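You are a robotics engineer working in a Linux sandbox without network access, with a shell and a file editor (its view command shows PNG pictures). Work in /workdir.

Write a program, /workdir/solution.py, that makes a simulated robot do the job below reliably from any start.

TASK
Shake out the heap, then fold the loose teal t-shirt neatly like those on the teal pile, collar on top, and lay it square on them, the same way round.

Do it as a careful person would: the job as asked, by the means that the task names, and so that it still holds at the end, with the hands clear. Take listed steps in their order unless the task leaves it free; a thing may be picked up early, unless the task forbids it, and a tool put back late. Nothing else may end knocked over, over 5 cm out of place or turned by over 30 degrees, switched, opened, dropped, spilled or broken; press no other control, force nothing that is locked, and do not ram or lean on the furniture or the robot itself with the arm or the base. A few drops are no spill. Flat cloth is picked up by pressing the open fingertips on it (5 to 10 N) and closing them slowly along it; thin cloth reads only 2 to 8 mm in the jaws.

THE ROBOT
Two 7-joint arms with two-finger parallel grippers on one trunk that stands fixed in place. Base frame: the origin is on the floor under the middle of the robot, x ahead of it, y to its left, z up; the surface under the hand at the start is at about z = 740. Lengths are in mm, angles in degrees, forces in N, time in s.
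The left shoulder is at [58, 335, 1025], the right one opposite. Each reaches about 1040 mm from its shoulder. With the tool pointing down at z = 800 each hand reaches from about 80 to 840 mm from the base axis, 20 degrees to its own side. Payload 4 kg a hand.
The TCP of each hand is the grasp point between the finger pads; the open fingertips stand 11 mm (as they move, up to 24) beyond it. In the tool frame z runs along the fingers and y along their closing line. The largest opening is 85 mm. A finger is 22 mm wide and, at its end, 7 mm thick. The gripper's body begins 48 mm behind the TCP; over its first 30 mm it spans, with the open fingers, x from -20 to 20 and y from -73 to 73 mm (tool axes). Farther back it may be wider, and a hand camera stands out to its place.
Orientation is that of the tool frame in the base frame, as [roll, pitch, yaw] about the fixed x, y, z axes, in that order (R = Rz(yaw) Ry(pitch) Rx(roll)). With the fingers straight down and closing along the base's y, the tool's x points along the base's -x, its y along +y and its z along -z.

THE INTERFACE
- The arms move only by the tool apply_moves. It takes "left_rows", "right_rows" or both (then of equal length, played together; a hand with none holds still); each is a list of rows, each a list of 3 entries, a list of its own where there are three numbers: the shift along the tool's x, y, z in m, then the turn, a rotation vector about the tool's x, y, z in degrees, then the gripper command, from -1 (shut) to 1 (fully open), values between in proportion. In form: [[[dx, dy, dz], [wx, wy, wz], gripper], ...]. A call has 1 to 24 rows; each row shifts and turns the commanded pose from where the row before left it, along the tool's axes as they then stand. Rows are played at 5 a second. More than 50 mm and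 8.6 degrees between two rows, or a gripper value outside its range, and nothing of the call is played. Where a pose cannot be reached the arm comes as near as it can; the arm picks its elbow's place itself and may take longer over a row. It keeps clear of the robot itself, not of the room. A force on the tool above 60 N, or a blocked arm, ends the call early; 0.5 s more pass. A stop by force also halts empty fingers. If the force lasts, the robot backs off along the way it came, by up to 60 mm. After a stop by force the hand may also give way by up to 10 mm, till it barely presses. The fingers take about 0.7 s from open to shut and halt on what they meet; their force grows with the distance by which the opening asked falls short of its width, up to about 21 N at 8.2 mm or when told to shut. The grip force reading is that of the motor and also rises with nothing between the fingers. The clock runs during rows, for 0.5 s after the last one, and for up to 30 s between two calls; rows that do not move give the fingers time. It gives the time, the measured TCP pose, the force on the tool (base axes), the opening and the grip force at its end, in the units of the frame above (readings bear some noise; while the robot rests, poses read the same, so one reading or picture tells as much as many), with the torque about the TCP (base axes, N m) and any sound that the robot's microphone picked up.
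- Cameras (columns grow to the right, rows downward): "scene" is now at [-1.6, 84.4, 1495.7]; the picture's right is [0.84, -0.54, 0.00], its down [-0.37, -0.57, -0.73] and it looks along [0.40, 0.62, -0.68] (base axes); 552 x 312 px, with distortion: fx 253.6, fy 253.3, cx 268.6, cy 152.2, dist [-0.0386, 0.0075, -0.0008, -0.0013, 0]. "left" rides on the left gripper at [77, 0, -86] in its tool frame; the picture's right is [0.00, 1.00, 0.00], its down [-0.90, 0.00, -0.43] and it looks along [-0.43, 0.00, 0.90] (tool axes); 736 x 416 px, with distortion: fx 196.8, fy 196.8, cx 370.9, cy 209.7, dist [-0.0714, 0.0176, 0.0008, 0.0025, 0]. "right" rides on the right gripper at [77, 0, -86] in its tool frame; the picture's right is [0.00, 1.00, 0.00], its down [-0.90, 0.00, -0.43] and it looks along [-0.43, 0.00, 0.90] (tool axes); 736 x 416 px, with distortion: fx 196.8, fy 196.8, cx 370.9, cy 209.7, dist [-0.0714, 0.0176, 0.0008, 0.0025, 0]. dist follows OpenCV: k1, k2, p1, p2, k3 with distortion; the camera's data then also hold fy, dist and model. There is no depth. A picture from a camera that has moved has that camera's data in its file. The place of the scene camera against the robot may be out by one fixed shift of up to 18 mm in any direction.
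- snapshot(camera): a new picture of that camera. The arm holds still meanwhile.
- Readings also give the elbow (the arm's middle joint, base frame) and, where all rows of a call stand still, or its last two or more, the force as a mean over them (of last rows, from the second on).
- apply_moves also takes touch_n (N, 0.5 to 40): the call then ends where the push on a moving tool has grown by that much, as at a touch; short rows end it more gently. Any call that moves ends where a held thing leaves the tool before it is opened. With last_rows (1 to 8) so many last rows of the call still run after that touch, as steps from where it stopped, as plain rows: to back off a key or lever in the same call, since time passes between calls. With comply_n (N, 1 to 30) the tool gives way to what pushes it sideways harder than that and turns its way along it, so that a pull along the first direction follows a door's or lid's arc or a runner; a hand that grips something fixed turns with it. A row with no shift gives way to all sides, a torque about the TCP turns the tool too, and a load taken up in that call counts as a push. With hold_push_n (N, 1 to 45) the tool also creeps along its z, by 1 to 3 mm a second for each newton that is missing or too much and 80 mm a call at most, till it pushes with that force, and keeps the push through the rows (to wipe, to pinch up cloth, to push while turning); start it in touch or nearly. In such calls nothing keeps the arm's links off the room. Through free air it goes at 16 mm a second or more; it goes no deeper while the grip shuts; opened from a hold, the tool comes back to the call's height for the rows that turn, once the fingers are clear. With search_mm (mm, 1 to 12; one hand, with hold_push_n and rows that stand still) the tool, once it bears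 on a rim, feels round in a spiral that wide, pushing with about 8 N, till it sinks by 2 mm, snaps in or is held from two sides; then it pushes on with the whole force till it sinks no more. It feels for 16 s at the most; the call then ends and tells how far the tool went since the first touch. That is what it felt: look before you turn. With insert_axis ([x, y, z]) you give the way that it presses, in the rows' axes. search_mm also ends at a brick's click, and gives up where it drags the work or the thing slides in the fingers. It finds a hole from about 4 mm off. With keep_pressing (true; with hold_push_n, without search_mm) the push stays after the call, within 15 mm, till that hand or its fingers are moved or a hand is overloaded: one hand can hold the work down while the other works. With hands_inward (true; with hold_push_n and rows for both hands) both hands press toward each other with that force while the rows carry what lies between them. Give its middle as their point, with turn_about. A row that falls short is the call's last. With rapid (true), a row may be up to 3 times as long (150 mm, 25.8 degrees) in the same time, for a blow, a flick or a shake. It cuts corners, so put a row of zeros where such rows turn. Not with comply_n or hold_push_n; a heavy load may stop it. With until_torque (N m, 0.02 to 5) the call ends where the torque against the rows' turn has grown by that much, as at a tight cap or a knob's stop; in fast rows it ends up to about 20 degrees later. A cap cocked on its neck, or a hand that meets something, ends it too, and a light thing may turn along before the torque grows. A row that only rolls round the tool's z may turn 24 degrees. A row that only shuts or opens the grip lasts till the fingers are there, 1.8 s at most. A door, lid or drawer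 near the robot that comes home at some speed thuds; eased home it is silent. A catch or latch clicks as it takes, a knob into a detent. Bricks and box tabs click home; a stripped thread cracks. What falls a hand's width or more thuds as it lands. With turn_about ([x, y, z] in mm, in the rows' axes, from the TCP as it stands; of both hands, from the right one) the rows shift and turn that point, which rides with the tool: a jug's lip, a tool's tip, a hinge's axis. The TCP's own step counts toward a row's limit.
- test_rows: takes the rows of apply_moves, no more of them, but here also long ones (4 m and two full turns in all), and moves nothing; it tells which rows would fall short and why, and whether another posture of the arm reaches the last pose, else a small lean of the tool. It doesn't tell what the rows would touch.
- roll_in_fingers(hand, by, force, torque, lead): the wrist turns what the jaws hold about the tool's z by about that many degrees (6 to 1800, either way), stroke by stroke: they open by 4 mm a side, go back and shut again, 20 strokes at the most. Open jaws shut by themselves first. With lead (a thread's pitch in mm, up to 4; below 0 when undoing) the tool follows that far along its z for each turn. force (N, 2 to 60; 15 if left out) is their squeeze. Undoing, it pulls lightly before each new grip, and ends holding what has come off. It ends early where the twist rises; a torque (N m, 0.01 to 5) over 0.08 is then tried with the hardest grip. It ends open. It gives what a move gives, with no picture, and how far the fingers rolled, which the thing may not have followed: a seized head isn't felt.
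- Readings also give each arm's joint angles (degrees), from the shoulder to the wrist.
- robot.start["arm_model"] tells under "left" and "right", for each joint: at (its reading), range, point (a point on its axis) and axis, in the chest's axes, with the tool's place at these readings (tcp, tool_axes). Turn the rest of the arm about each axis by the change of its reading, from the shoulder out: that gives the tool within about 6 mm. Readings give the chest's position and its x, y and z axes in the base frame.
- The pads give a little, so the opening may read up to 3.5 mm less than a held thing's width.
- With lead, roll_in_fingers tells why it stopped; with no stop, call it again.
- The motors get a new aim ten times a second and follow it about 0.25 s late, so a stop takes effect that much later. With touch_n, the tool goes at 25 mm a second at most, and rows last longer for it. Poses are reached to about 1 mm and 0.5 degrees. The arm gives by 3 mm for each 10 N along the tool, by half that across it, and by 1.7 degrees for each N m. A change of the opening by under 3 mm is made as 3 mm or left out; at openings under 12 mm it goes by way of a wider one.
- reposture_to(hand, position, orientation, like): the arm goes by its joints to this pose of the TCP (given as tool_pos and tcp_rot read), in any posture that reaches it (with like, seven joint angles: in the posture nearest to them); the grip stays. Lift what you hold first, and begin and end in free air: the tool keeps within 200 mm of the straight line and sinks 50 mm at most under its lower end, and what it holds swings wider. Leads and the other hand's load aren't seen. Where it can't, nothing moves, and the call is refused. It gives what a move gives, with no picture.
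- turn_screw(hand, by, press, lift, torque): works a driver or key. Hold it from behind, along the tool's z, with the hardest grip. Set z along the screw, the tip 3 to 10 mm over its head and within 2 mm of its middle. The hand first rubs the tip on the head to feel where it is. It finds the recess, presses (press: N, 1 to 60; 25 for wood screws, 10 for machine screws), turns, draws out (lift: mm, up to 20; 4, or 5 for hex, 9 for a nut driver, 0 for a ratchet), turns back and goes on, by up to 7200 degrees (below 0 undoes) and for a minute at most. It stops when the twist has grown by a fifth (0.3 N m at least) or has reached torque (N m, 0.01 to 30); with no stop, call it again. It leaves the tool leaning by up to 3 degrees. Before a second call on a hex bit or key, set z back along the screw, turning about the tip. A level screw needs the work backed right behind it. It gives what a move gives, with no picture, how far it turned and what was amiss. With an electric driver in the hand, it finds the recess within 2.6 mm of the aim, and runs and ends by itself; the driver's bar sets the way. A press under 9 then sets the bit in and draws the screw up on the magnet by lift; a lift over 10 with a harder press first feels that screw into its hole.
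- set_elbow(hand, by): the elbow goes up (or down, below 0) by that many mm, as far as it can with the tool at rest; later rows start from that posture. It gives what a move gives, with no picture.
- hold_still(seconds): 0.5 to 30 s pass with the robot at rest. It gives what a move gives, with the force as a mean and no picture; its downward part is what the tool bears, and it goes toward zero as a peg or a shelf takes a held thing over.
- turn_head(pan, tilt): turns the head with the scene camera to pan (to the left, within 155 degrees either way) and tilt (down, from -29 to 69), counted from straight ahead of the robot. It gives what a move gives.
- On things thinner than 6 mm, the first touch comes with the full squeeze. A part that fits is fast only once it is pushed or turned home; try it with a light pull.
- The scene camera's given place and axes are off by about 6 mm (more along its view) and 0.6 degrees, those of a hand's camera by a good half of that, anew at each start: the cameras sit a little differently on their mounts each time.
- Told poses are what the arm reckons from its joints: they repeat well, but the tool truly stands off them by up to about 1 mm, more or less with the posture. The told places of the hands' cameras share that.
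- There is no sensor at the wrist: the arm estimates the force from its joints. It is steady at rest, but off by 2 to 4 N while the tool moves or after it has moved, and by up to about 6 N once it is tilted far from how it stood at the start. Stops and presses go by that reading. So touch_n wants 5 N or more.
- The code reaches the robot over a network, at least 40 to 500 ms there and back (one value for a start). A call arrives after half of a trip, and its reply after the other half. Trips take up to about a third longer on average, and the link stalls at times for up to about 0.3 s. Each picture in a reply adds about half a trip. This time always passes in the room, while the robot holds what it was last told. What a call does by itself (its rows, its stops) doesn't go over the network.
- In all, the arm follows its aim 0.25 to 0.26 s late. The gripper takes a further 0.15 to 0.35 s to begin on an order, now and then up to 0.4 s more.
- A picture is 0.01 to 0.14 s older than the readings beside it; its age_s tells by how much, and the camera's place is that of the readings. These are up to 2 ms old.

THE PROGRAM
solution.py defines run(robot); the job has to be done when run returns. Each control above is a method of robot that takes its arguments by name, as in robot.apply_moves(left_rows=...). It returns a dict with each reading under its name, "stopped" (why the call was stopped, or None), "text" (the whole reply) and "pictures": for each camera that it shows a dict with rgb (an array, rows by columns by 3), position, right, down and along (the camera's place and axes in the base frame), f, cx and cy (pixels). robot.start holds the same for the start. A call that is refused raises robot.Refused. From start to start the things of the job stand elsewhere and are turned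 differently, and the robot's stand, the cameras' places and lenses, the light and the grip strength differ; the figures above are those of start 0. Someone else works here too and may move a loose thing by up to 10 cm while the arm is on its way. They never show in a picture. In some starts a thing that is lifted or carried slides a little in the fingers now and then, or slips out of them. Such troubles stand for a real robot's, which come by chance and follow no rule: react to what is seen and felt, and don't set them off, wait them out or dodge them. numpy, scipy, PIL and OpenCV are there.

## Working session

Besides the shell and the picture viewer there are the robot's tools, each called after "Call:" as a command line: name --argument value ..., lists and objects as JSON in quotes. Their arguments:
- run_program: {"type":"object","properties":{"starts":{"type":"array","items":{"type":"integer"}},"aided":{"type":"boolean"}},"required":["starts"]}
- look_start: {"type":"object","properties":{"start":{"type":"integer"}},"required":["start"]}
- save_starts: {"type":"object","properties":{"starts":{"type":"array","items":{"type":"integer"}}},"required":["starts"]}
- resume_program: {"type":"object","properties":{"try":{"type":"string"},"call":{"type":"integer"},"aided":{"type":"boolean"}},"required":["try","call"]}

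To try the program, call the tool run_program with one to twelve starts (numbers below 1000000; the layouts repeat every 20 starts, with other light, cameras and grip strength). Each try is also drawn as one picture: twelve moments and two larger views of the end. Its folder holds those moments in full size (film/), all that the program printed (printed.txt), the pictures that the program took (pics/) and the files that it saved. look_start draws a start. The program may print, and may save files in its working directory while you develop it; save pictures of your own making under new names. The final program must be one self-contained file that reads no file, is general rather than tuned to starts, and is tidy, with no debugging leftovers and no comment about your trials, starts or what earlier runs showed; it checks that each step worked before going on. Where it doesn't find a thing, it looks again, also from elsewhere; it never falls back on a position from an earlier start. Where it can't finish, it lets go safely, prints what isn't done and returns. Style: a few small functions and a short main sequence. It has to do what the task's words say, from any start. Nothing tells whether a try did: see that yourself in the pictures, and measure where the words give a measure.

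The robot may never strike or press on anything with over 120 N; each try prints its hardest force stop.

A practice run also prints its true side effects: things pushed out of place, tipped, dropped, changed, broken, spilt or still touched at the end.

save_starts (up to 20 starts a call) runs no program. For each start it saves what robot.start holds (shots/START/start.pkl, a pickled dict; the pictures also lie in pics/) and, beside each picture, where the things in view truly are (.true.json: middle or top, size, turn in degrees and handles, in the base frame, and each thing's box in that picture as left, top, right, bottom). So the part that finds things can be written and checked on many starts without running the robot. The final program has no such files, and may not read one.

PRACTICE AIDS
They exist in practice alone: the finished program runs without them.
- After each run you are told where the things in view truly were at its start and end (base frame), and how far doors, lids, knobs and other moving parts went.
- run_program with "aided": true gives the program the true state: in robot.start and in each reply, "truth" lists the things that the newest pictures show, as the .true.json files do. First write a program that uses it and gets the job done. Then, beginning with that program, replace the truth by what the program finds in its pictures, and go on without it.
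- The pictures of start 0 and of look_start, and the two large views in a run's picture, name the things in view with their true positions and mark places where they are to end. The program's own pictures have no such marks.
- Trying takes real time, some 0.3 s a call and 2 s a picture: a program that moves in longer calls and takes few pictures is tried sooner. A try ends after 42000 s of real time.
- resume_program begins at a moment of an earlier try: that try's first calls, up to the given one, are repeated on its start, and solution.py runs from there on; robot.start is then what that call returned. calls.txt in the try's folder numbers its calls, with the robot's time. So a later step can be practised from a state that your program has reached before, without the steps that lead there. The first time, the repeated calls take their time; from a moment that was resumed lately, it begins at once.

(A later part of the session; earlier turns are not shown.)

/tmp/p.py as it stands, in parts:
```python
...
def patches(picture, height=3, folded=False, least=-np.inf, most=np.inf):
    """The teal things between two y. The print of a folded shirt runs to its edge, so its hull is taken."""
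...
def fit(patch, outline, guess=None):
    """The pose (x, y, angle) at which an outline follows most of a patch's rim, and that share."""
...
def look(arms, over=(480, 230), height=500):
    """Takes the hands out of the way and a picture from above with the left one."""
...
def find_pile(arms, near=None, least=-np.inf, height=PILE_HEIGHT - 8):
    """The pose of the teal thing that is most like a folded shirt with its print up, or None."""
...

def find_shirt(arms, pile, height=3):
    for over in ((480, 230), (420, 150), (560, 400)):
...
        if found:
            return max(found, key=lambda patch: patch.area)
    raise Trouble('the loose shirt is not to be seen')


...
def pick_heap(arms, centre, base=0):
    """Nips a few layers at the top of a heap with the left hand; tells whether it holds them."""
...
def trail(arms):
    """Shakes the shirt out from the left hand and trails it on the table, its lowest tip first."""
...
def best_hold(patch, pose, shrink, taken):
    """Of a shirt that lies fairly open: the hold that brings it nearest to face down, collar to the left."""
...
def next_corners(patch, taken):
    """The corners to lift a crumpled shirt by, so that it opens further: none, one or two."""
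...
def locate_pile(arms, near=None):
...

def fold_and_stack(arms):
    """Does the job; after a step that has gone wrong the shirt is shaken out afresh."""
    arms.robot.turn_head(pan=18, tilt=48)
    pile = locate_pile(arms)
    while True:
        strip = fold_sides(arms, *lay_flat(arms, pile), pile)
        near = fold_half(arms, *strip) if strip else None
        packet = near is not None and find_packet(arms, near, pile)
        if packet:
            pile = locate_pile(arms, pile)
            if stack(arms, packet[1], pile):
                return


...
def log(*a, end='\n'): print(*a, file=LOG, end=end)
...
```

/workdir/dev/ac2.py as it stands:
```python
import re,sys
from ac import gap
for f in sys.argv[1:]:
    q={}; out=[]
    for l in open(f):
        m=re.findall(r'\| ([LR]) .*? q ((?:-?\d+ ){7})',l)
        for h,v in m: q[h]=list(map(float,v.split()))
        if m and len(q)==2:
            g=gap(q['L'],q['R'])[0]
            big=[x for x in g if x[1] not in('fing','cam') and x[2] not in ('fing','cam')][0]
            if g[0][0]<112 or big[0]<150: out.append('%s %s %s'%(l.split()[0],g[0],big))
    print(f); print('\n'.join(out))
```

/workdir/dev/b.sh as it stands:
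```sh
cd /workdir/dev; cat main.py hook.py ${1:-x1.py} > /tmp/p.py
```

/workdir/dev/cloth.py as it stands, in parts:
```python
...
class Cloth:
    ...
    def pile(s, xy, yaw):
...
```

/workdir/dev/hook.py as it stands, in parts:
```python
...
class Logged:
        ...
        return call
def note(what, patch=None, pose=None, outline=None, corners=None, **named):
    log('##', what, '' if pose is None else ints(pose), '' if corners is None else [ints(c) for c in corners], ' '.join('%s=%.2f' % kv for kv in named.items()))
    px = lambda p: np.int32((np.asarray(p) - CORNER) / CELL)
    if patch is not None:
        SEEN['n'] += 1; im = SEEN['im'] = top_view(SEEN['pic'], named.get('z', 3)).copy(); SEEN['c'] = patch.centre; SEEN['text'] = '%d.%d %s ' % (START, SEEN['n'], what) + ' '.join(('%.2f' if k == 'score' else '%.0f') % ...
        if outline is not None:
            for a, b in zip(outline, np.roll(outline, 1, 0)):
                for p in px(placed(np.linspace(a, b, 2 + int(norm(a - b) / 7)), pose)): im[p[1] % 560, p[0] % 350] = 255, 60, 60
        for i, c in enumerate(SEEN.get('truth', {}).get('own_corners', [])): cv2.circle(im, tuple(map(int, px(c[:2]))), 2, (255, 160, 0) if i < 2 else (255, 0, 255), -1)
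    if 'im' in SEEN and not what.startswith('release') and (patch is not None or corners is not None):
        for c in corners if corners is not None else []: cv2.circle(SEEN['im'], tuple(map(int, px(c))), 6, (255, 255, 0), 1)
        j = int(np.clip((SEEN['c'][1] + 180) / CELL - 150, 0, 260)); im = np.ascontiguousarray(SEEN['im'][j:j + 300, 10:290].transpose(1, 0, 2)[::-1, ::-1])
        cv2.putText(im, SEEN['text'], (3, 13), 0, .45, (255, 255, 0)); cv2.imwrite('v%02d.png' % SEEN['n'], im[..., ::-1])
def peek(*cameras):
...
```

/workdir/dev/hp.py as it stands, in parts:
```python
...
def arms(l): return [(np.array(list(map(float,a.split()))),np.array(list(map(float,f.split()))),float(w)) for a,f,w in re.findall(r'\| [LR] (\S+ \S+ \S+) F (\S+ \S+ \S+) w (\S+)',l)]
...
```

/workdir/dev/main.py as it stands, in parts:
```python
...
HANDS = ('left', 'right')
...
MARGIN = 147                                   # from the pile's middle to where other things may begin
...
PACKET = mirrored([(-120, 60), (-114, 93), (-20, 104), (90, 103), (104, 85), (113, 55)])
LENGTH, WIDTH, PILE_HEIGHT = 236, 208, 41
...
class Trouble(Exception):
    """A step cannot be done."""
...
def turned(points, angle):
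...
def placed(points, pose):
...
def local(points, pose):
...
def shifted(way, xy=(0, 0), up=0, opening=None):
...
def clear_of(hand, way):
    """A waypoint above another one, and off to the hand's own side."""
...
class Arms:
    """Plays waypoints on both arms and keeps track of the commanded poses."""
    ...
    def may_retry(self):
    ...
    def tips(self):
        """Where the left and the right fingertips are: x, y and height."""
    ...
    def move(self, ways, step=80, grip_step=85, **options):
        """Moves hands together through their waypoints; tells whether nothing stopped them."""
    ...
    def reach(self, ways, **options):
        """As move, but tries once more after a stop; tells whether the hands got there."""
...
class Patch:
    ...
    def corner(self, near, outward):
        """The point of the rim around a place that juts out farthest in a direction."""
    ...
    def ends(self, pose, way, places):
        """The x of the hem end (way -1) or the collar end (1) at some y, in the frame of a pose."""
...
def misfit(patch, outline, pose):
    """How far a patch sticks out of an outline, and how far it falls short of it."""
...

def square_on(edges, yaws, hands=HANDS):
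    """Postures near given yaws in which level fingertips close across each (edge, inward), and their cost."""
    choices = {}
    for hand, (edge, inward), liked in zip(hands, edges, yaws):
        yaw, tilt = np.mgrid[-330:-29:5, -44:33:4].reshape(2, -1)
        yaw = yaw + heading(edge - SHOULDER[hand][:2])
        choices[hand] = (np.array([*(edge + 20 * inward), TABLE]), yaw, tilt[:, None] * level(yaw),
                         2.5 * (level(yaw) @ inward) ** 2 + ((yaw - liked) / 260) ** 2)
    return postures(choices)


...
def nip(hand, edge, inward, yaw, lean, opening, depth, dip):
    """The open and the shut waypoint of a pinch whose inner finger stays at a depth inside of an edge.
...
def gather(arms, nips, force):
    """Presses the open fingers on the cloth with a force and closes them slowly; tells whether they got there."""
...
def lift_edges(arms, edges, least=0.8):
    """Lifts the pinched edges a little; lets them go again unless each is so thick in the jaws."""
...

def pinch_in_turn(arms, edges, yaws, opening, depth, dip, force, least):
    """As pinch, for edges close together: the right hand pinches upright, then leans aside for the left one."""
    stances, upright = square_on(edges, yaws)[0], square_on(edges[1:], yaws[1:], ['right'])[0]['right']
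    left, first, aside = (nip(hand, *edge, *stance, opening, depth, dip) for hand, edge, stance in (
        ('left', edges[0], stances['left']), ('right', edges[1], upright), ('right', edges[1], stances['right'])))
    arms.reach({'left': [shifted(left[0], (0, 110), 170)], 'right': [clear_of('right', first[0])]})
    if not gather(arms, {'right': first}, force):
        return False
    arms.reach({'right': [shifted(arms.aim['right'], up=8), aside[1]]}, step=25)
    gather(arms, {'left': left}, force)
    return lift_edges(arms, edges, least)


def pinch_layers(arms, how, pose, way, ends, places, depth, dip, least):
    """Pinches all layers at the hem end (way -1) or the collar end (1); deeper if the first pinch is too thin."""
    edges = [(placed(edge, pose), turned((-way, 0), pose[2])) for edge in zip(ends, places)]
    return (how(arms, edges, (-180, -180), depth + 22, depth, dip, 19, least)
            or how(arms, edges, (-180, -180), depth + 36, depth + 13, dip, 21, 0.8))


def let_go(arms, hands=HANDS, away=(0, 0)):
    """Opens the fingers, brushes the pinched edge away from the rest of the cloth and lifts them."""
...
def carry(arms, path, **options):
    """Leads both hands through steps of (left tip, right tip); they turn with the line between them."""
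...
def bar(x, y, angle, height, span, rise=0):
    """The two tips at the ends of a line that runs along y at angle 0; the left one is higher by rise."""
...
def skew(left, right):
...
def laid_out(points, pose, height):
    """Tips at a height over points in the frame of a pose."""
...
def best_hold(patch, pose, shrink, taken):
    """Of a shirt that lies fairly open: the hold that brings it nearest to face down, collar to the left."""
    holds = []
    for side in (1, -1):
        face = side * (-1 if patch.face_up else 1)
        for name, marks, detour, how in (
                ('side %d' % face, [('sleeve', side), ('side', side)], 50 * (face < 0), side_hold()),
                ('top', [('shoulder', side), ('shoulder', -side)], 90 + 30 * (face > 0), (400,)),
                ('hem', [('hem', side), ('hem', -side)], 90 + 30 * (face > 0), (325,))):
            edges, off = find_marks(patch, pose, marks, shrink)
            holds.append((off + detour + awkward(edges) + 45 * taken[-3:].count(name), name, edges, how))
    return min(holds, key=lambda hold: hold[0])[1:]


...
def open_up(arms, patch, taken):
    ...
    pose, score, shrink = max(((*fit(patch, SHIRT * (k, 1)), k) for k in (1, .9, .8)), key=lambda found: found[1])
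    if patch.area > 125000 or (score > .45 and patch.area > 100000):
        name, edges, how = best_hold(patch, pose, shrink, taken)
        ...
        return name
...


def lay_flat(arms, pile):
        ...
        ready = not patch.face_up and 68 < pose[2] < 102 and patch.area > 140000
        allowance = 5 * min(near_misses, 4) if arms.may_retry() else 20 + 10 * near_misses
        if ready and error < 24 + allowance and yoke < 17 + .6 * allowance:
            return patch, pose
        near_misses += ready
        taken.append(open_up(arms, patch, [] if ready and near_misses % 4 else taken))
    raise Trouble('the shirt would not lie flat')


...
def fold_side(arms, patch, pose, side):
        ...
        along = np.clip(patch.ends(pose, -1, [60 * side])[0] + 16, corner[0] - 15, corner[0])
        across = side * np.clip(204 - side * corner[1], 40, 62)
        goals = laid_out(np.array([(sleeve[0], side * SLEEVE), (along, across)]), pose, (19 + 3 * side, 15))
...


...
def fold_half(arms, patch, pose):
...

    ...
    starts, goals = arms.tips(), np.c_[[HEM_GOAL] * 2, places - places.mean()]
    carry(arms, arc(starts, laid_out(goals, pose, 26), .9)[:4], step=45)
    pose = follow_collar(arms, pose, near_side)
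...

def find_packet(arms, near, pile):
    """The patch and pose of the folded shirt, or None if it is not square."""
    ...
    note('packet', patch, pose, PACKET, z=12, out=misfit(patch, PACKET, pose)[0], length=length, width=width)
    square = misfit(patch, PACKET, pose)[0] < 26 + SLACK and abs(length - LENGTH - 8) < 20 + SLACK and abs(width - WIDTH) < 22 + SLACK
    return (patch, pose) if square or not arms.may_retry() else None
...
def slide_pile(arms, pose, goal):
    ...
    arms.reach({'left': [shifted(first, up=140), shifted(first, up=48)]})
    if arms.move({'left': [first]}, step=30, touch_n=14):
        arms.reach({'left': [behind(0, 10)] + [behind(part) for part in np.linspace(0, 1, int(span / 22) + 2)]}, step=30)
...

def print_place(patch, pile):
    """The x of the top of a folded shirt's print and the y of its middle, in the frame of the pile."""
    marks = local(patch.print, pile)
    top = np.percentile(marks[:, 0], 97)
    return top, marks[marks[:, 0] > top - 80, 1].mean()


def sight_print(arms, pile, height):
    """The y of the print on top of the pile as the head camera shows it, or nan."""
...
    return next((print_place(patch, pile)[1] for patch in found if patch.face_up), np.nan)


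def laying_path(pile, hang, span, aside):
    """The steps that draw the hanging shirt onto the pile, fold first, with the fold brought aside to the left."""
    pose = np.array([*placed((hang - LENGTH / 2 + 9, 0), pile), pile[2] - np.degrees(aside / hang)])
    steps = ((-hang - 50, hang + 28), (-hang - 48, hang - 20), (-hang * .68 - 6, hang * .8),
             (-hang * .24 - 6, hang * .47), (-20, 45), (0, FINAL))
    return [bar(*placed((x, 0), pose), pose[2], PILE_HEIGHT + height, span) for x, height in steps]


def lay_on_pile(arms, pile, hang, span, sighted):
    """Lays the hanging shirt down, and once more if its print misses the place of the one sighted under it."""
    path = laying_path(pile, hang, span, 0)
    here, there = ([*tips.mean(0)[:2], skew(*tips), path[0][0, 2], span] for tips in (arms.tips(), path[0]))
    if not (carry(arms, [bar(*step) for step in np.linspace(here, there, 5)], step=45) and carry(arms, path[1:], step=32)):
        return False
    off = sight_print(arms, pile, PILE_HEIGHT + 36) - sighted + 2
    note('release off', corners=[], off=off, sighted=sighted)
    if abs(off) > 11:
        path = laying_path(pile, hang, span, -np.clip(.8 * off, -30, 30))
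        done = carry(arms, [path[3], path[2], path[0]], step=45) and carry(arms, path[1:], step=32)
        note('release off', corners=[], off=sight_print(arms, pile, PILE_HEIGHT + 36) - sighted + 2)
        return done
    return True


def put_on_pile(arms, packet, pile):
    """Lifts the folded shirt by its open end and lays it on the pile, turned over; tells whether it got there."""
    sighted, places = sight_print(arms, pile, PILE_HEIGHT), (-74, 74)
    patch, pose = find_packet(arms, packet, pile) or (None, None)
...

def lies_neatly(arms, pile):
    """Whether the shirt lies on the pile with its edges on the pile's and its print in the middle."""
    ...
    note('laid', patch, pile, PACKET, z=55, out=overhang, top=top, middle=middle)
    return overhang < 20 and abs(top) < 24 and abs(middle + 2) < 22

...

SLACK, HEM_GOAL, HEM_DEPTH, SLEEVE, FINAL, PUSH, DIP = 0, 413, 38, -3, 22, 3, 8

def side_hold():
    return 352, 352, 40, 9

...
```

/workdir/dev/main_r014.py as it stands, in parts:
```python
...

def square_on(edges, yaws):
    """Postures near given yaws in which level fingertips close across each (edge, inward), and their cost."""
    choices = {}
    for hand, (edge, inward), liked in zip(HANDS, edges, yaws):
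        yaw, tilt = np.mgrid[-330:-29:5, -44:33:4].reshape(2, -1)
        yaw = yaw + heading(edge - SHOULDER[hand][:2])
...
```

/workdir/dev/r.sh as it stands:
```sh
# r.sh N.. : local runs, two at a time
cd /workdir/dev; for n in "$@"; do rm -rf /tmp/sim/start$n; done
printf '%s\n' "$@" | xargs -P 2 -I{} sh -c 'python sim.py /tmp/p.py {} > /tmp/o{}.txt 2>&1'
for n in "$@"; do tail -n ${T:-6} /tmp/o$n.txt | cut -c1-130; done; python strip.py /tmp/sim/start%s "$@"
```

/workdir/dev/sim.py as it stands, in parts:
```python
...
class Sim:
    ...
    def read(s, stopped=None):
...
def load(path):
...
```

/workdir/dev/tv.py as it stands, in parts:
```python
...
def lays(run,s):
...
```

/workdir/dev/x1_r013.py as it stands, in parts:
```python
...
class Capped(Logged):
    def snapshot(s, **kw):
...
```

View /tmp/a.jpg

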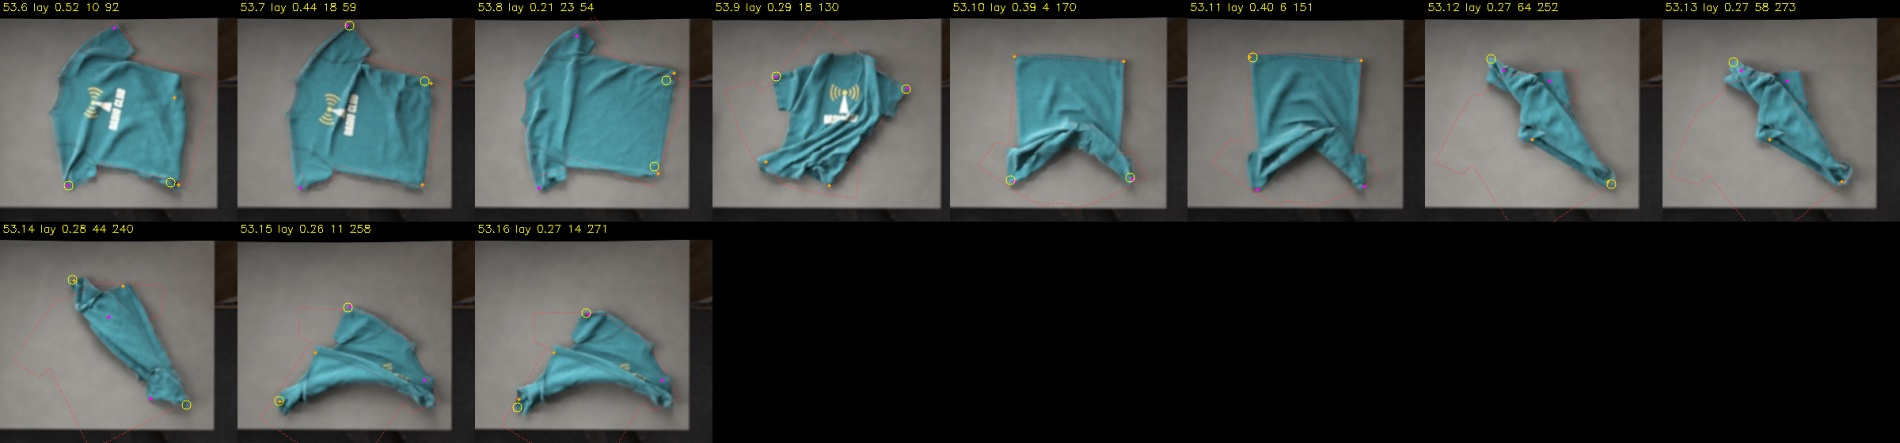

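```bash
cd /workdir/dev; grep -A11 "^## hold hem" ../runs/015_start53/log.txt | sed 's/ T [-0-9 ]*q [-0-9 ]*//g' | cut -c1-130; cat > ev3.py <<'E'
import re,glob,numpy as np,tv
m=tv.m
for run in ('012','013','014','015'):
  for d in sorted(glob.glob(f'../runs/{run}_start*')):
    s=int(d.split('start')[1]); N=[l for l in open(d+'/log.txt') if l.startswith('##') and not l.startswith(('## hold','## release'))]
    for e,l in zip(tv.lays(run,s),N):
        a=re.search(r'area=(\S+)',l)
        if e[1]!='lay' or not a or not 92000<float(a[1])<125000: continue
        P=max(m.patches(tv.load(e[2]),most=590),key=lambda q:q.area)
        pose,score,k=max(((*m.fit(P,m.SHIRT*(k,1)),k) for k in (1,.9,.8)),key=lambda f:f[1])
        q=re.search(r"truth (\[.*?\]) neck",e[3])
        if not q: continue
        c=np.array([list(map(float,x.split()))[:2] for x in eval(q[1])])
        name,edges,how=m.best_hold(P,pose,k,[])
        f=lambda pts:' '.join('%s%d'%('HHSS'[i],np.linalg.norm(c-p,axis=1)[i]) for p in pts for i in [np.argmin(np.linalg.norm(c-p,axis=1))])
        n2,cs=m.next_corners(P,[])
        print('%.2f a%d %d.%d'%(score,P.area/1000,s,e[0]),name,f([x[0] for x in edges]),'|',n2,f(cs))
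E
python ev3.py | sort | awk '$1>0.3'
```

```text
## hold hem  ['671 -34', '399 4'] score=0.27 shrink=0.90 cost=6.43
c67  10 real 16 dt 4.3 t 164 | L 667 -27 797 F 1 0 -1 w 42.4| R 396 10 797 F -1 0 -1 w 42.4
c68  3 real 46 dt 1.4 t 165 | L 667 -28 767 F 1 0 2 w 42.4| R 395 8 767 F 0 0 1 w 42.4
c69  7 real 161 dt 2.6 t 168 | L 671 -7 768 F 0 0 1 w 2.4| R 397 30 767 F 0 -1 1 w 2.4
c70  1 real 53 dt 0.8 t 169 | L 670 -7 791 F -1 1 -1 w 2.4| R 396 30 791 F 0 0 -1 w 2.4
c71  13 real 192 dt 3.5 t 172 | L 705 352 1270 F 0 -3 0 w 2.4| R 703 26 1268 F -1 4 -1 w 2.4
c72  8 real 114 dt 2.3 t 175 | L 706 354 1270 F -2 -5 -2 w 2.4| R 703 22 1266 F -1 7 0 w 2.4
c73  16 real 233 dt 4.0 t 179 | L 369 359 773 F 2 -6 -1 w 2.4| R 371 30 772 F 0 7 0 w 2.4
## release  ['364 354', '364 30', '-100 0'] h=9.00
c74  9 real 214 dt 4.3 t 183 | L 316 430 903 F -1 1 0 w 80.0| R 316 -43 901 F 0 -1 -1 w 80.4
c75  11 real 15 dt 3.7 t 187 | L 478 231 1250 F 0 1 -1 w 83.2| R 519 -131 981 F -1 -1 -1 w 83.2
c76 snap truth ['414 445 755', '339 246 742', '645 -1 749', '682 414 750'] neck 748 216 742 open 0.64 top 776.0 
0.38 a111 53.9 side 1 H22 S18 | corner S1 S4
0.39 a116 19.6 hem H83 S20 | corner H79 S10
0.40 a114 53.11 side -1 S8 H15 | corner S20 S13
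0.40 a94 44.5 hem H33 H23 | corner H11 S6
0.41 a106 15.5 side -1 S2 H29 | corner S2 H32
0.41 a95 48.5 side -1 S10 H33 | corner H16 S10
0.42 a108 32.9 side -1 S10 H16 | corner H3 S2
0.42 a122 23.7 side 1 S5 H12 | corner S22 H5
0.42 a96 25.5 side -1 S11 H44 | corner H6 S11
0.43 a102 35.7 hem H5 H5 | corner H17 S5
0.43 a107 53.10 side -1 S13 H19 | corner S12 S8
0.43 a96 46.5 hem H12 H8 | corner H5 S10
0.44 a104 39.9 side 1 S11 H18 | corner H3 S14
0.44 a92 56.7 hem H7 H3 | corner H17 S1
0.45 a105 30.5 side 1 S16 H13 | corner S176 H8
0.45 a106 40.5 top S78 S76 | corner H22 S11
0.45 a123 19.7 top S67 S65 | corner H66 S16
0.45 a93 58.8 side -1 S6 H46 | corner H18 S4
0.45 a99 45.5 side -1 S3 H22 | corner S17 H9
0.46 a108 52.5 side -1 S9 H26 | corner H9 S13
0.47 a104 49.5 side -1 S14 H14 | corner S11 H9
0.47 a104 51.5 side -1 S13 H36 | corner H10 S13
0.47 a112 14.5 side -1 S10 H39 | corner H5 S12
0.47 a122 59.8 side -1 S9 H67 | corner S77 H83
0.47 a96 47.5 side -1 S4 H39 | corner S13 H27
0.49 a120 22.5 top S70 S66 | corner S8 H4
0.50 a106 13.5 side -1 S9 H22 | corner H6 S16
0.51 a99 32.5 side -1 S10 H8 | corner S7 H5
0.54 a123 29.7 side 1 S50 H7 | corner H6 H6
```

```bash
cd /workdir/dev; python - <<'E'
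s=open('main.py').read()
def rep(a,b,n=1):
    global s
    assert s.count(a)==n,(a,s.count(a))
    s=s.replace(a,b)
rep("def square_on(edges, yaws, hands=HANDS):","def square_on(edges, yaws):")
rep("zip(hands, edges, yaws):\n        yaw, tilt","zip(HANDS, edges, yaws):\n        yaw, tilt")
a=s.index("def pinch_in_turn("); b=s.index("def pinch_layers(")
s=s[:a]+'''def pinch_in_turn(arms, edges, yaws, opening, depth, dip, force, least):
    """As pinch, for edges close together: the right hand pinches more upright, then leans aside for the left one."""
    stance, (yaw, lean) = square_on(edges, yaws)[0].values()
    left = nip('left', *edges[0], *stance, opening, depth, dip)
    right, aside = (nip('right', *edges[1], yaw, lean * share, opening, depth, dip) for share in (UPRIGHT, 1))
    arms.reach({'left': [shifted(left[0], (0, 110), 170)], 'right': [clear_of('right', right[0])]})
    if not gather(arms, {'right': right}, force):
        return False
    arms.reach({'right': [shifted(arms.aim['right'], up=8), aside[1]]}, step=25)
    gather(arms, {'left': left}, force)
    return lift_edges(arms, edges, least)


'''+s[b:]
rep("(325,))):","(312,))):")
rep("(score > .45 and","(score > .37 and")
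rep("return 352, 352, 40, 9","return 358, 358, 40, 9")
rep("allowance = 5 * min(near_misses, 4) if arms.may_retry() else 20 + 10 * near_misses","allowance = 3 * min(near_misses, 5) if arms.may_retry() else 20 + 10 * near_misses")
rep("error < 24 + allowance and yoke < 17 + .6 * allowance","error < 18 + allowance and yoke < 15 + .6 * allowance")
rep("near_misses % 4 else","near_misses % 6 else")
rep("np.clip(204 - side * corner[1], 40, 62)","np.clip(210 - side * corner[1], 44, 75)")
rep("laid_out(goals, pose, 26)","laid_out(goals, pose, 24)",2)
rep("misfit(patch, PACKET, pose)[0] < 26 + SLACK and abs(length - LENGTH - 8) < 20 + SLACK and abs(width - WIDTH) < 22 + SLACK",
    "misfit(patch, PACKET, pose)[0] < 30 + SLACK and abs(length - LENGTH - 8) < 23 + SLACK and abs(width - WIDTH) < 23 + SLACK")
a=s.index("def print_place("); b=s.index("def lies_neatly(")
s=s[:a]+'''def print_place(patch, pile):
    """The x of the top of a folded shirt's print and the y of its middle, in the frame of the pile."""
    marks = local(patch.print, pile)
    top = np.percentile(marks[:, 0], 97)
    return np.array([top, marks[marks[:, 0] > top - 80, 1].mean()])


def sight_print(arms, pile, height):
    """The place of the print on top of the pile as the head camera shows it, or nan."""
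    found = patches(arms.robot.snapshot(camera='scene')['pictures']['scene'], height, True, pile[1] - MARGIN)
    return next((print_place(patch, pile) for patch in found if patch.face_up), np.full(2, np.nan))


def laying_path(pile, hang, span, along=0, aside=0):
    """The steps that draw the hanging shirt onto the pile, fold first, with the fold brought aside to the left."""
    pose = np.array([*placed((hang - LENGTH / 2 - 5 + along, 0), pile), pile[2] - np.degrees(aside / hang)])
    steps = ((-hang - 50, hang + 28), (-hang - 48, hang - 20), (-hang * .68 - 6, hang * .8),
             (-hang * .24 - 6, hang * .47), (-20, 45), (0, FINAL))
    return [bar(*placed((x, 0), pose), pose[2], PILE_HEIGHT + height, span) for x, height in steps]


def lay_on_pile(arms, pile, hang, span, due):
    """Lays the hanging shirt down, once more if its print lies aside of its due place, and draws it up to there."""
    path = laying_path(pile, hang, span)
    here, there = ([*tips.mean(0)[:2], skew(*tips), path[0][0, 2], span] for tips in (arms.tips(), path[0]))
    if not (carry(arms, [bar(*step) for step in np.linspace(here, there, 5)], step=45) and carry(arms, path[1:], step=32)):
        return False
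    short, aside = np.nan_to_num(due - sight_print(arms, pile, PILE_HEIGHT + 36))
    note('release off', corners=[], short=short, aside=aside)
    if abs(aside) > 11 or short < -11:
        path = laying_path(pile, hang, span, np.clip(short - 10, -30, 0), np.clip(.8 * aside, -30, 30))
        if not (carry(arms, [path[3], path[2], path[0]], step=45) and carry(arms, path[1:], step=32)):
            return False
        short, aside = np.nan_to_num(due - sight_print(arms, pile, PILE_HEIGHT + 36))
        note('release off', corners=[], short=short, aside=aside)
    done = carry(arms, [path[-1] + (*turned((np.clip(short, 0, 35), 0), pile[2]), 0)], step=20)
    note('release off', corners=[], **dict(zip(('short', 'aside'), due - sight_print(arms, pile, PILE_HEIGHT + 36))))
    return done


def put_on_pile(arms, packet, pile):
    """Lifts the folded shirt by its open end and lays it on the pile, turned over; tells whether it got there."""
    due, places = sight_print(arms, pile, PILE_HEIGHT) + (12, -4), (-74, 74)
    patch, pose = find_packet(arms, packet, pile) or (None, None)
    if not patch or not pinch_layers(arms, pinch_in_turn, pose, 1, [patch.ends(pose, 1, places).mean()] * 2, places, 47, 8, 4.25):
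        return False
    peek('left', 'right')
    held = local(arms.tips()[:, :2], pose) + [(0, -STRETCH), (0, STRETCH)]
    hang, span = held[:, 0].mean() - local(patch.rim, pose)[:, 0].min(), norm(held[0] - held[1])
    lift = [laid_out(held - (hang * (1 - np.cos(a)), 0), pose, 25 + hang * np.sin(a)) for a in np.radians([20, 45, 70, 90])]
    if carry(arms, lift, step=45) and lay_on_pile(arms, pile, hang, span, due):
        let_go(arms, HANDS, turned((1, 0), pile[2]))
        return True
    carry(arms, [arms.tips() * (1, 1, 0) + (0, 0, 400), *(bar(560, 40, -40, height, span) for height in (400, 40))])
    let_go(arms)
    return False


'''+s[b:]
rep("abs(top) < 24 and abs(middle + 2) < 22","abs(top + 2) < 19 and abs(middle - 3) < 17")
rep("    if arms.move({'left': [first]}, step=30, touch_n=14):","    if side < 0: peek('left')\n    if arms.move({'left': [first]}, step=30, touch_n=14):")
rep("SLACK, HEM_GOAL, HEM_DEPTH, SLEEVE, FINAL, PUSH, DIP = 0, 413, 38, -3, 22, 3, 8","SLACK, HEM_GOAL, HEM_DEPTH, SLEEVE, FINAL, PUSH, UPRIGHT, STRETCH = 0, 420, 38, -3, 22, 3, .5, 4")
open('main.py','w').write(s)
h=open('hook.py').read()
h=h.replace("def note(what, patch=None, pose=None, outline=None, corners=None, **named):\n","def note(what, patch=None, pose=None, outline=None, corners=None, **named):\n    if what == 'lay': SEEN['lay'] = named\n")
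open('hook.py','w').write(h)
E
cat > x1.py <<'E'


real_run = run
def run(robot):
    global LAST_RETRY, LAST_LAY, lay_flat, HEM_GOAL, spread, UPRIGHT, STRETCH
    if os.environ.get('LAYERS'): HEM_GOAL = 430
    UPRIGHT, STRETCH = [.15, .6][START % 2], [3, 7][START // 2 % 2]
    LAST_RETRY, LAST_LAY = 0, 335
    Arms.may_retry = lambda s: SEEN['phase'] == 'lay' and s.state['time'] < 285
    log('VARIANT', UPRIGHT, STRETCH)
    rng = np.random.default_rng(START); plain_spread = spread
    def spread(arms, edges, *how, **named):
        if len(how) == 4:
            lay = SEEN['lay']; hem = not lay['up'] and lay['yoke'] < 20 and lay['area'] > 140000
            options = [(40, 9), (64, 9), (64, 13), (86, 13)] if hem else [(40, 9), (15, 9), (60, 9)]
            rise, slant = options[rng.integers(len(options))]; how = (358, 358, rise, slant)
            log('## release side', 'span=358 slant=%d rise=%d apart=%d' % (slant, rise, norm(edges[0][0] - edges[1][0])))
        plain_spread(arms, edges, *how, **named)
    plain = lay_flat
    def lay_flat(*a):
        if SEEN.get('phase') == 'fold' and r.t > 270: raise Trouble('no time for another attempt')
        SEEN['phase'] = 'lay'
        found = plain(*a); SEEN['phase'] = 'fold'; log('FLAT', SEEN['n']); return found
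    r = SEEN['robot'] = Logged(robot)
    try: real_run(r)
    except Exception:
        import traceback; log(traceback.format_exc())
E
sh b.sh; LAYERS=1 T=3 sh r.sh 5 6 7 8; grep -h "Traceback\|release off" /tmp/sim/start[5678]/log.txt; python ac2.py /tmp/sim/start[56]/log.txt
```

```text
  !! singularright t 151 call 73 [ 47.  36.  10. 116. -25.  10. -17.]
Not done: the shirt does not lie neatly on the pile
== start 5 sim 262 awake 129 real 83
  !! singularright t 198 call 95 [ 47.  38.   7. 117. -28.   9. -18.]
Not done: the shirt does not lie neatly on the pile
== start 6 sim 286 awake 139 real 88
Not done: the pile is not to be seen
== start 7 sim 12 awake 1 real 2
  !! singularright t 319 call 147 [ 46.  36.   9. 116. -24.  10. -18.]
Not done: the shirt does not lie neatly on the pile
== start 8 sim 419 awake 217 real 111
## release off  [] short=-6.99 aside=-45.94
## release off  [] short=-47.53 aside=-106.51
## release off  [] short=-48.72 aside=-105.43
## release off  [] short=0.00 aside=0.00
## release off  [] short=nan aside=nan
## release off  [] short=-90.29 aside=-23.84
## release off  [] short=171.42 aside=-64.48
## release off  [] short=-90.53 aside=-12.80
/tmp/sim/start5/log.txt
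c78 (108, 'hand', 'cam') (178, 'hand', 'hand')
c119 (108, 'hand', 'cam') (177, 'hand', 'hand')
c121 (106, 'hand', 'cam') (173, 'hand', 'hand')
/tmp/sim/start6/log.txt
c96 (132, 'hand', 'cam') (143, 'fore', 'fore')
c97 (134, 'hand', 'cam') (149, 'fore', 'fore')
c98 (133, 'hand', 'cam') (144, 'fore', 'fore')
c99 (109, 'hand', 'cam') (175, 'hand', 'hand')
c100 (109, 'hand', 'cam') (166, 'fore', 'fore')
c123 (108, 'fing', 'cam') (179, 'upper', 'fore')
c124 (106, 'hand', 'cam') (167, 'fore', 'fore')
c125 (105, 'hand', 'cam') (154, 'upper', 'fore')
c126 (111, 'hand', 'cam') (153, 'upper', 'fore')
c129 (106, 'hand', 'cam') (176, 'hand', 'hand')
```

```bash
cd /workdir/dev; python - <<'E'
s=open('main.py').read()
def rep(a,b,n=1):
    global s
    assert s.count(a)==n,(a,s.count(a))
    s=s.replace(a,b)
rep('''def find_shirt(arms, pile, height=3):
    for over in ((480, 230), (420, 150), (560, 400)):
        found = patches(look(arms, over), height, most=pile[1] - MARGIN + 12)
''','''def find_shirt(arms, pile, height=3):
    """The largest teal thing to the right of the pile, or anywhere while the pile is not known."""
    for over in ((480, 230), (420, 150), (560, 400)):
        found = patches(look(arms, over), height, most=np.inf if pile is None else pile[1] - MARGIN + 12)
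''')
rep('''def fold_and_stack(arms):''','''def clear_pile(arms):
    """The pose of the pile. If it cannot be told from the heap, the heap is first drawn away."""
    pile = find_pile(arms)
    if pile is None:
        cloth = find_shirt(arms, None, 20).inside
        if pick_heap(arms, cloth[cloth[:, 1] < cloth[:, 1].min() + 170].mean(0)):
            trail(arms)
    return locate_pile(arms) if pile is None else pile


def fold_and_stack(arms):''')
rep("    pile = locate_pile(arms)\n    while True:","    pile = clear_pile(arms)\n    while True:")
open('main.py','w').write(s)
E
sh b.sh; LAYERS=1 T=2 sh r.sh 7 9; python - <<'E'
print([l[:60] for l in open('/tmp/sim/start7/log.txt') if l.startswith(('## pile','## hold'))][:5])
E
grep -h "Traceback" /tmp/sim/start[79]/log.txt; cp main.py main_r016.py; cp x1.py x1_r016.py; cp /tmp/p.py ../solution.py
```

```text
Not done: the shirt does not lie neatly on the pile
== start 7 sim 253 awake 118 real 69
Not done: the shirt does not lie neatly on the pile
== start 9 sim 267 awake 126 real 78
['## pile 504 745 27  z=33.00 error=22.78\n', "## hold tip  ['635 220'] score=0.35\n", "## hold ends  ['338 -40', '715 308'] score=0.48\n", "## hold side -1  ['355 -50', '694 23'] score=0.62 shrink=1.0", "## hold side 1  ['825 305', '696 -24'] score=0.90 shrink=1.0"]
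```

Call:
run_program --starts '[60,61,62,63,64,65,66,67,68,69,70,71]' --aided true

```text
start 60: the program ran to its end; ended at 338 s after 147 calls; force stops 0; side effects: none; picture: runs/016_start60/film.png
truly, at the start (base frame, mm): teal t-shirt middle [551.0, 437.0, 770.0], its own corners (two of the hem, then the upper outer ends) [[631.0, 430.0, 742.0], [557.0, 467.0, 745.0], [549.0, 523.0, 741.0], [621.0, 359.0, 741.0]], the middle of its top edge [451.0, 444.0, 749.0], 17% lying open
truly, at the end (base frame, mm): teal t-shirt middle [480.0, 857.0, 793.0], its own corners (two of the hem, then the upper outer ends) [[572.0, 940.0, 793.0], [609.0, 865.0, 789.0], [465.0, 863.0, 792.0], [484.0, 817.0, 795.0]], the middle of its top edge [580.0, 895.0, 789.0], 28% lying open; folded teal t-shirt middle [474.0, 849.0, 771.0], turned -65.0 degrees; folded teal t-shirt middle [487.0, 851.0, 750.0], turned -66.0 degrees
The shirt lies folded on the pile.

start 61: the program ran to its end; ended at 336 s after 136 calls; force stops 0; side effects: none; picture: runs/016_start61/film.png
truly, at the start (base frame, mm): teal t-shirt middle [540.0, 440.0, 770.0], its own corners (two of the hem, then the upper outer ends) [[500.0, 509.0, 742.0], [512.0, 427.0, 745.0], [471.0, 388.0, 741.0], [564.0, 542.0, 741.0]], the middle of its top edge [592.0, 353.0, 749.0], 17% lying open; folded teal t-shirt middle [452.0, 820.0, 771.0], turned -106.0 degrees
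truly, at the end (base frame, mm): teal t-shirt middle [577.0, 178.0, 757.0], its own corners (two of the hem, then the upper outer ends) [[438.0, 128.0, 742.0], [399.0, 87.0, 742.0], [695.0, 212.0, 742.0], [675.0, 207.0, 776.0]], the middle of its top edge [722.0, 340.0, 766.0], 33% lying open
Not done: the shirt would not lie flat

start 62: the program ran to its end; ended at 309 s after 138 calls; force stops 0; side effects: none; picture: runs/016_start62/film.png
truly, at the start (base frame, mm): teal t-shirt middle [542.0, 441.0, 770.0], its own corners (two of the hem, then the upper outer ends) [[532.0, 521.0, 742.0], [512.0, 440.0, 745.0], [458.0, 421.0, 741.0], [604.0, 526.0, 741.0]], the middle of its top edge [556.0, 341.0, 749.0], 17% lying open; folded teal t-shirt middle [516.0, 807.0, 771.0], turned -73.0 degrees; folded teal t-shirt middle [526.0, 820.0, 750.0], turned -76.0 degrees
truly, at the end (base frame, mm): teal t-shirt middle [473.0, 799.0, 792.0], its own corners (two of the hem, then the upper outer ends) [[572.0, 859.0, 792.0], [591.0, 753.0, 803.0], [463.0, 839.0, 788.0], [477.0, 769.0, 793.0]], the middle of its top edge [582.0, 820.0, 788.0], 26% lying open; folded teal t-shirt middle [511.0, 806.0, 771.0], turned -70.0 degrees; folded teal t-shirt middle [523.0, 811.0, 750.0], turned -73.0 degrees
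Not done: the shirt does not lie neatly on the pile

start 63: the program ran to its end; ended at 433 s after 195 calls; force stops 0; side effects: none; picture: runs/016_start63/film.png
truly, at the start (base frame, mm): teal t-shirt middle [545.0, 429.0, 770.0], its own corners (two of the hem, then the upper outer ends) [[524.0, 351.0, 742.0], [574.0, 418.0, 745.0], [630.0, 416.0, 741.0], [456.0, 374.0, 741.0]], the middle of its top edge [571.0, 526.0, 749.0], 18% lying open
truly, at the end (base frame, mm): teal t-shirt middle [460.0, 860.0, 795.0], its own corners (two of the hem, then the upper outer ends) [[560.0, 930.0, 791.0], [603.0, 827.0, 785.0], [490.0, 839.0, 786.0], [461.0, 824.0, 808.0]], the middle of its top edge [566.0, 880.0, 789.0], 28% lying open; folded teal t-shirt middle [457.0, 859.0, 771.0], turned -70.0 degrees; folded teal t-shirt middle [470.0, 862.0, 750.0], turned -72.0 degrees
The shirt lies folded on the pile.

start 64: the program ran to its end; ended at 362 s after 152 calls; force stops 0; side effects: none; picture: runs/016_start64/film.png
truly, at the start (base frame, mm): teal t-shirt middle [547.0, 429.0, 770.0], its own corners (two of the hem, then the upper outer ends) [[540.0, 349.0, 742.0], [577.0, 423.0, 745.0], [633.0, 432.0, 741.0], [469.0, 358.0, 741.0]], the middle of its top edge [553.0, 529.0, 749.0], 17% lying open; folded teal t-shirt middle [475.0, 861.0, 771.0], turned -101.0 degrees; folded teal t-shirt middle [484.0, 857.0, 750.0], turned -103.0 degrees
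truly, at the end (base frame, mm): teal t-shirt middle [566.0, 208.0, 750.0], its own corners (two of the hem, then the upper outer ends) [[589.0, 4.0, 746.0], [505.0, -14.0, 753.0], [614.0, 317.0, 762.0], [614.0, 317.0, 756.0]], the middle of its top edge [598.0, 408.0, 742.0], 47% lying open
Not done: no time for another attempt

start 65: the program ran to its end; ended at 342 s after 127 calls; force stops 0; side effects: none; picture: runs/016_start65/film.png
truly, at the start (base frame, mm): teal t-shirt middle [544.0, 454.0, 772.0], its own corners (two of the hem, then the upper outer ends) [[512.0, 510.0, 742.0], [549.0, 444.0, 741.0], [529.0, 335.0, 741.0], [460.0, 451.0, 741.0]], the middle of its top edge [490.0, 349.0, 744.0], 18% lying open; folded teal t-shirt middle [467.0, 722.0, 771.0], turned -69.0 degrees; folded teal t-shirt middle [476.0, 734.0, 750.0], turned -72.0 degrees
truly, at the end (base frame, mm): teal t-shirt middle [491.0, 255.0, 748.0], its own corners (two of the hem, then the upper outer ends) [[301.0, 387.0, 742.0], [272.0, 162.0, 744.0], [632.0, 80.0, 745.0], [593.0, 477.0, 746.0]], the middle of its top edge [705.0, 226.0, 742.0], 73% lying open; folded teal t-shirt middle [467.0, 722.0, 771.0], turned -69.0 degrees; folded teal t-shirt middle [476.0, 734.0, 750.0], turned -72.0 degrees
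Not done: the shirt would not lie flat

start 66: the program ran to its end; ended at 335 s after 153 calls; force stops 0; side effects: none; picture: runs/016_start66/film.png
truly, at the start (base frame, mm): teal t-shirt middle [545.0, 442.0, 770.0], its own corners (two of the hem, then the upper outer ends) [[575.0, 516.0, 742.0], [518.0, 455.0, 745.0], [462.0, 463.0, 741.0], [640.0, 486.0, 741.0]], the middle of its top edge [510.0, 347.0, 749.0], 17% lying open; folded teal t-shirt middle [479.0, 759.0, 771.0], turned -69.0 degrees; folded teal t-shirt middle [488.0, 770.0, 750.0], turned -71.0 degrees
truly, at the end (base frame, mm): teal t-shirt middle [429.0, 730.0, 791.0], its own corners (two of the hem, then the upper outer ends) [[530.0, 854.0, 792.0], [563.0, 743.0, 800.0], [407.0, 788.0, 796.0], [422.0, 746.0, 808.0]], the middle of its top edge [518.0, 696.0, 805.0], 28% lying open
Not done: the shirt does not lie neatly on the pile

start 67: the program ran to its end; ended at 353 s after 125 calls; force stops 0; side effects: none; picture: runs/016_start67/film.png
truly, at the start (base frame, mm): teal t-shirt middle [563.0, 430.0, 772.0], its own corners (two of the hem, then the upper outer ends) [[626.0, 442.0, 742.0], [552.0, 428.0, 741.0], [455.0, 482.0, 741.0], [587.0, 510.0, 741.0]], the middle of its top edge [481.0, 515.0, 744.0], 18% lying open; folded teal t-shirt middle [507.0, 743.0, 771.0], turned -61.0 degrees; folded teal t-shirt middle [513.0, 752.0, 750.0], turned -64.0 degrees
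truly, at the end (base frame, mm): teal t-shirt middle [591.0, 194.0, 745.0], its own corners (two of the hem, then the upper outer ends) [[353.0, 378.0, 742.0], [340.0, 49.0, 751.0], [742.0, 13.0, 756.0], [721.0, 418.0, 748.0]], the middle of its top edge [809.0, 192.0, 742.0], 89% lying open; folded teal t-shirt middle [507.0, 743.0, 771.0], turned -61.0 degrees; folded teal t-shirt middle [513.0, 752.0, 750.0], turned -64.0 degrees
Not done: the shirt would not lie flat

start 68: the program ran to its end; ended at 387 s after 166 calls; force stops 0; side effects: none; picture: runs/016_start68/film.png
truly, at the start (base frame, mm): teal t-shirt middle [545.0, 454.0, 772.0], its own corners (two of the hem, then the upper outer ends) [[515.0, 511.0, 742.0], [550.0, 444.0, 741.0], [525.0, 336.0, 741.0], [461.0, 455.0, 741.0]], the middle of its top edge [486.0, 351.0, 744.0], 18% lying open
truly, at the end (base frame, mm): teal t-shirt middle [506.0, 826.0, 794.0], its own corners (two of the hem, then the upper outer ends) [[631.0, 808.0, 779.0], [614.0, 734.0, 767.0], [531.0, 884.0, 786.0], [512.0, 800.0, 795.0]], the middle of its top edge [563.0, 747.0, 803.0], 27% lying open; folded teal t-shirt middle [500.0, 839.0, 771.0], turned -113.0 degrees; folded teal t-shirt middle [509.0, 833.0, 750.0], turned -113.0 degrees
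Not done: the shirt does not lie neatly on the pile

start 69: the program ran to its end; ended at 464 s after 183 calls; force stops 0; side effects: none; picture: runs/016_start69/film.png
truly, at the start (base frame, mm): teal t-shirt middle [532.0, 421.0, 772.0], its own corners (two of the hem, then the upper outer ends) [[517.0, 358.0, 742.0], [535.0, 432.0, 741.0], [626.0, 496.0, 741.0], [595.0, 365.0, 741.0]], the middle of its top edge [645.0, 459.0, 744.0], 18% lying open; folded teal t-shirt middle [505.0, 873.0, 771.0], turned -104.0 degrees
truly, at the end (base frame, mm): teal t-shirt middle [502.0, 890.0, 795.0], its own corners (two of the hem, then the upper outer ends) [[616.0, 908.0, 788.0], [614.0, 782.0, 786.0], [509.0, 904.0, 786.0], [486.0, 868.0, 805.0]], the middle of its top edge [608.0, 855.0, 788.0], 29% lying open; folded teal t-shirt middle [500.0, 886.0, 771.0], turned -103.0 degrees; folded teal t-shirt middle [512.0, 872.0, 750.0], turned -103.0 degrees
The shirt lies folded on the pile.

start 70: the program ran to its end; ended at 360 s after 145 calls; force stops 0; side effects: none; picture: runs/016_start70/film.png
truly, at the start (base frame, mm): teal t-shirt middle [535.0, 419.0, 772.0], its own corners (two of the hem, then the upper outer ends) [[534.0, 354.0, 742.0], [536.0, 430.0, 741.0], [611.0, 512.0, 741.0], [608.0, 377.0, 741.0]], the middle of its top edge [637.0, 480.0, 744.0], 18% lying open; folded teal t-shirt middle [444.0, 856.0, 771.0], turned -99.0 degrees; folded teal t-shirt middle [454.0, 852.0, 750.0], turned -102.0 degrees
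truly, at the end (base frame, mm): teal t-shirt middle [577.0, 217.0, 744.0], its own corners (two of the hem, then the upper outer ends) [[736.0, -39.0, 754.0], [393.0, -16.0, 748.0], [314.0, 367.0, 746.0], [835.0, 281.0, 743.0]], the middle of its top edge [595.0, 423.0, 742.0], 96% lying open
Not done: the shirt would not lie flat

start 71: the program ran to its end; ended at 354 s after 127 calls; force stops 0; side effects: none; picture: runs/016_start71/film.png
truly, at the start (base frame, mm): teal t-shirt middle [546.0, 454.0, 772.0], its own corners (two of the hem, then the upper outer ends) [[520.0, 513.0, 742.0], [550.0, 444.0, 741.0], [518.0, 338.0, 741.0], [463.0, 461.0, 741.0]], the middle of its top edge [480.0, 356.0, 744.0], 18% lying open; folded teal t-shirt middle [460.0, 769.0, 771.0], turned -96.0 degrees
truly, at the end (base frame, mm): teal t-shirt middle [547.0, 238.0, 744.0], its own corners (two of the hem, then the upper outer ends) [[700.0, -25.0, 750.0], [370.0, 4.0, 742.0], [294.0, 390.0, 745.0], [819.0, 316.0, 749.0]], the middle of its top edge [564.0, 448.0, 742.0], 94% lying open; folded teal t-shirt middle [460.0, 769.0, 771.0], turned -96.0 degrees; folded teal t-shirt middle [469.0, 767.0, 750.0], turned -98.0 degrees
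Not done: the shirt would not lie flat
```

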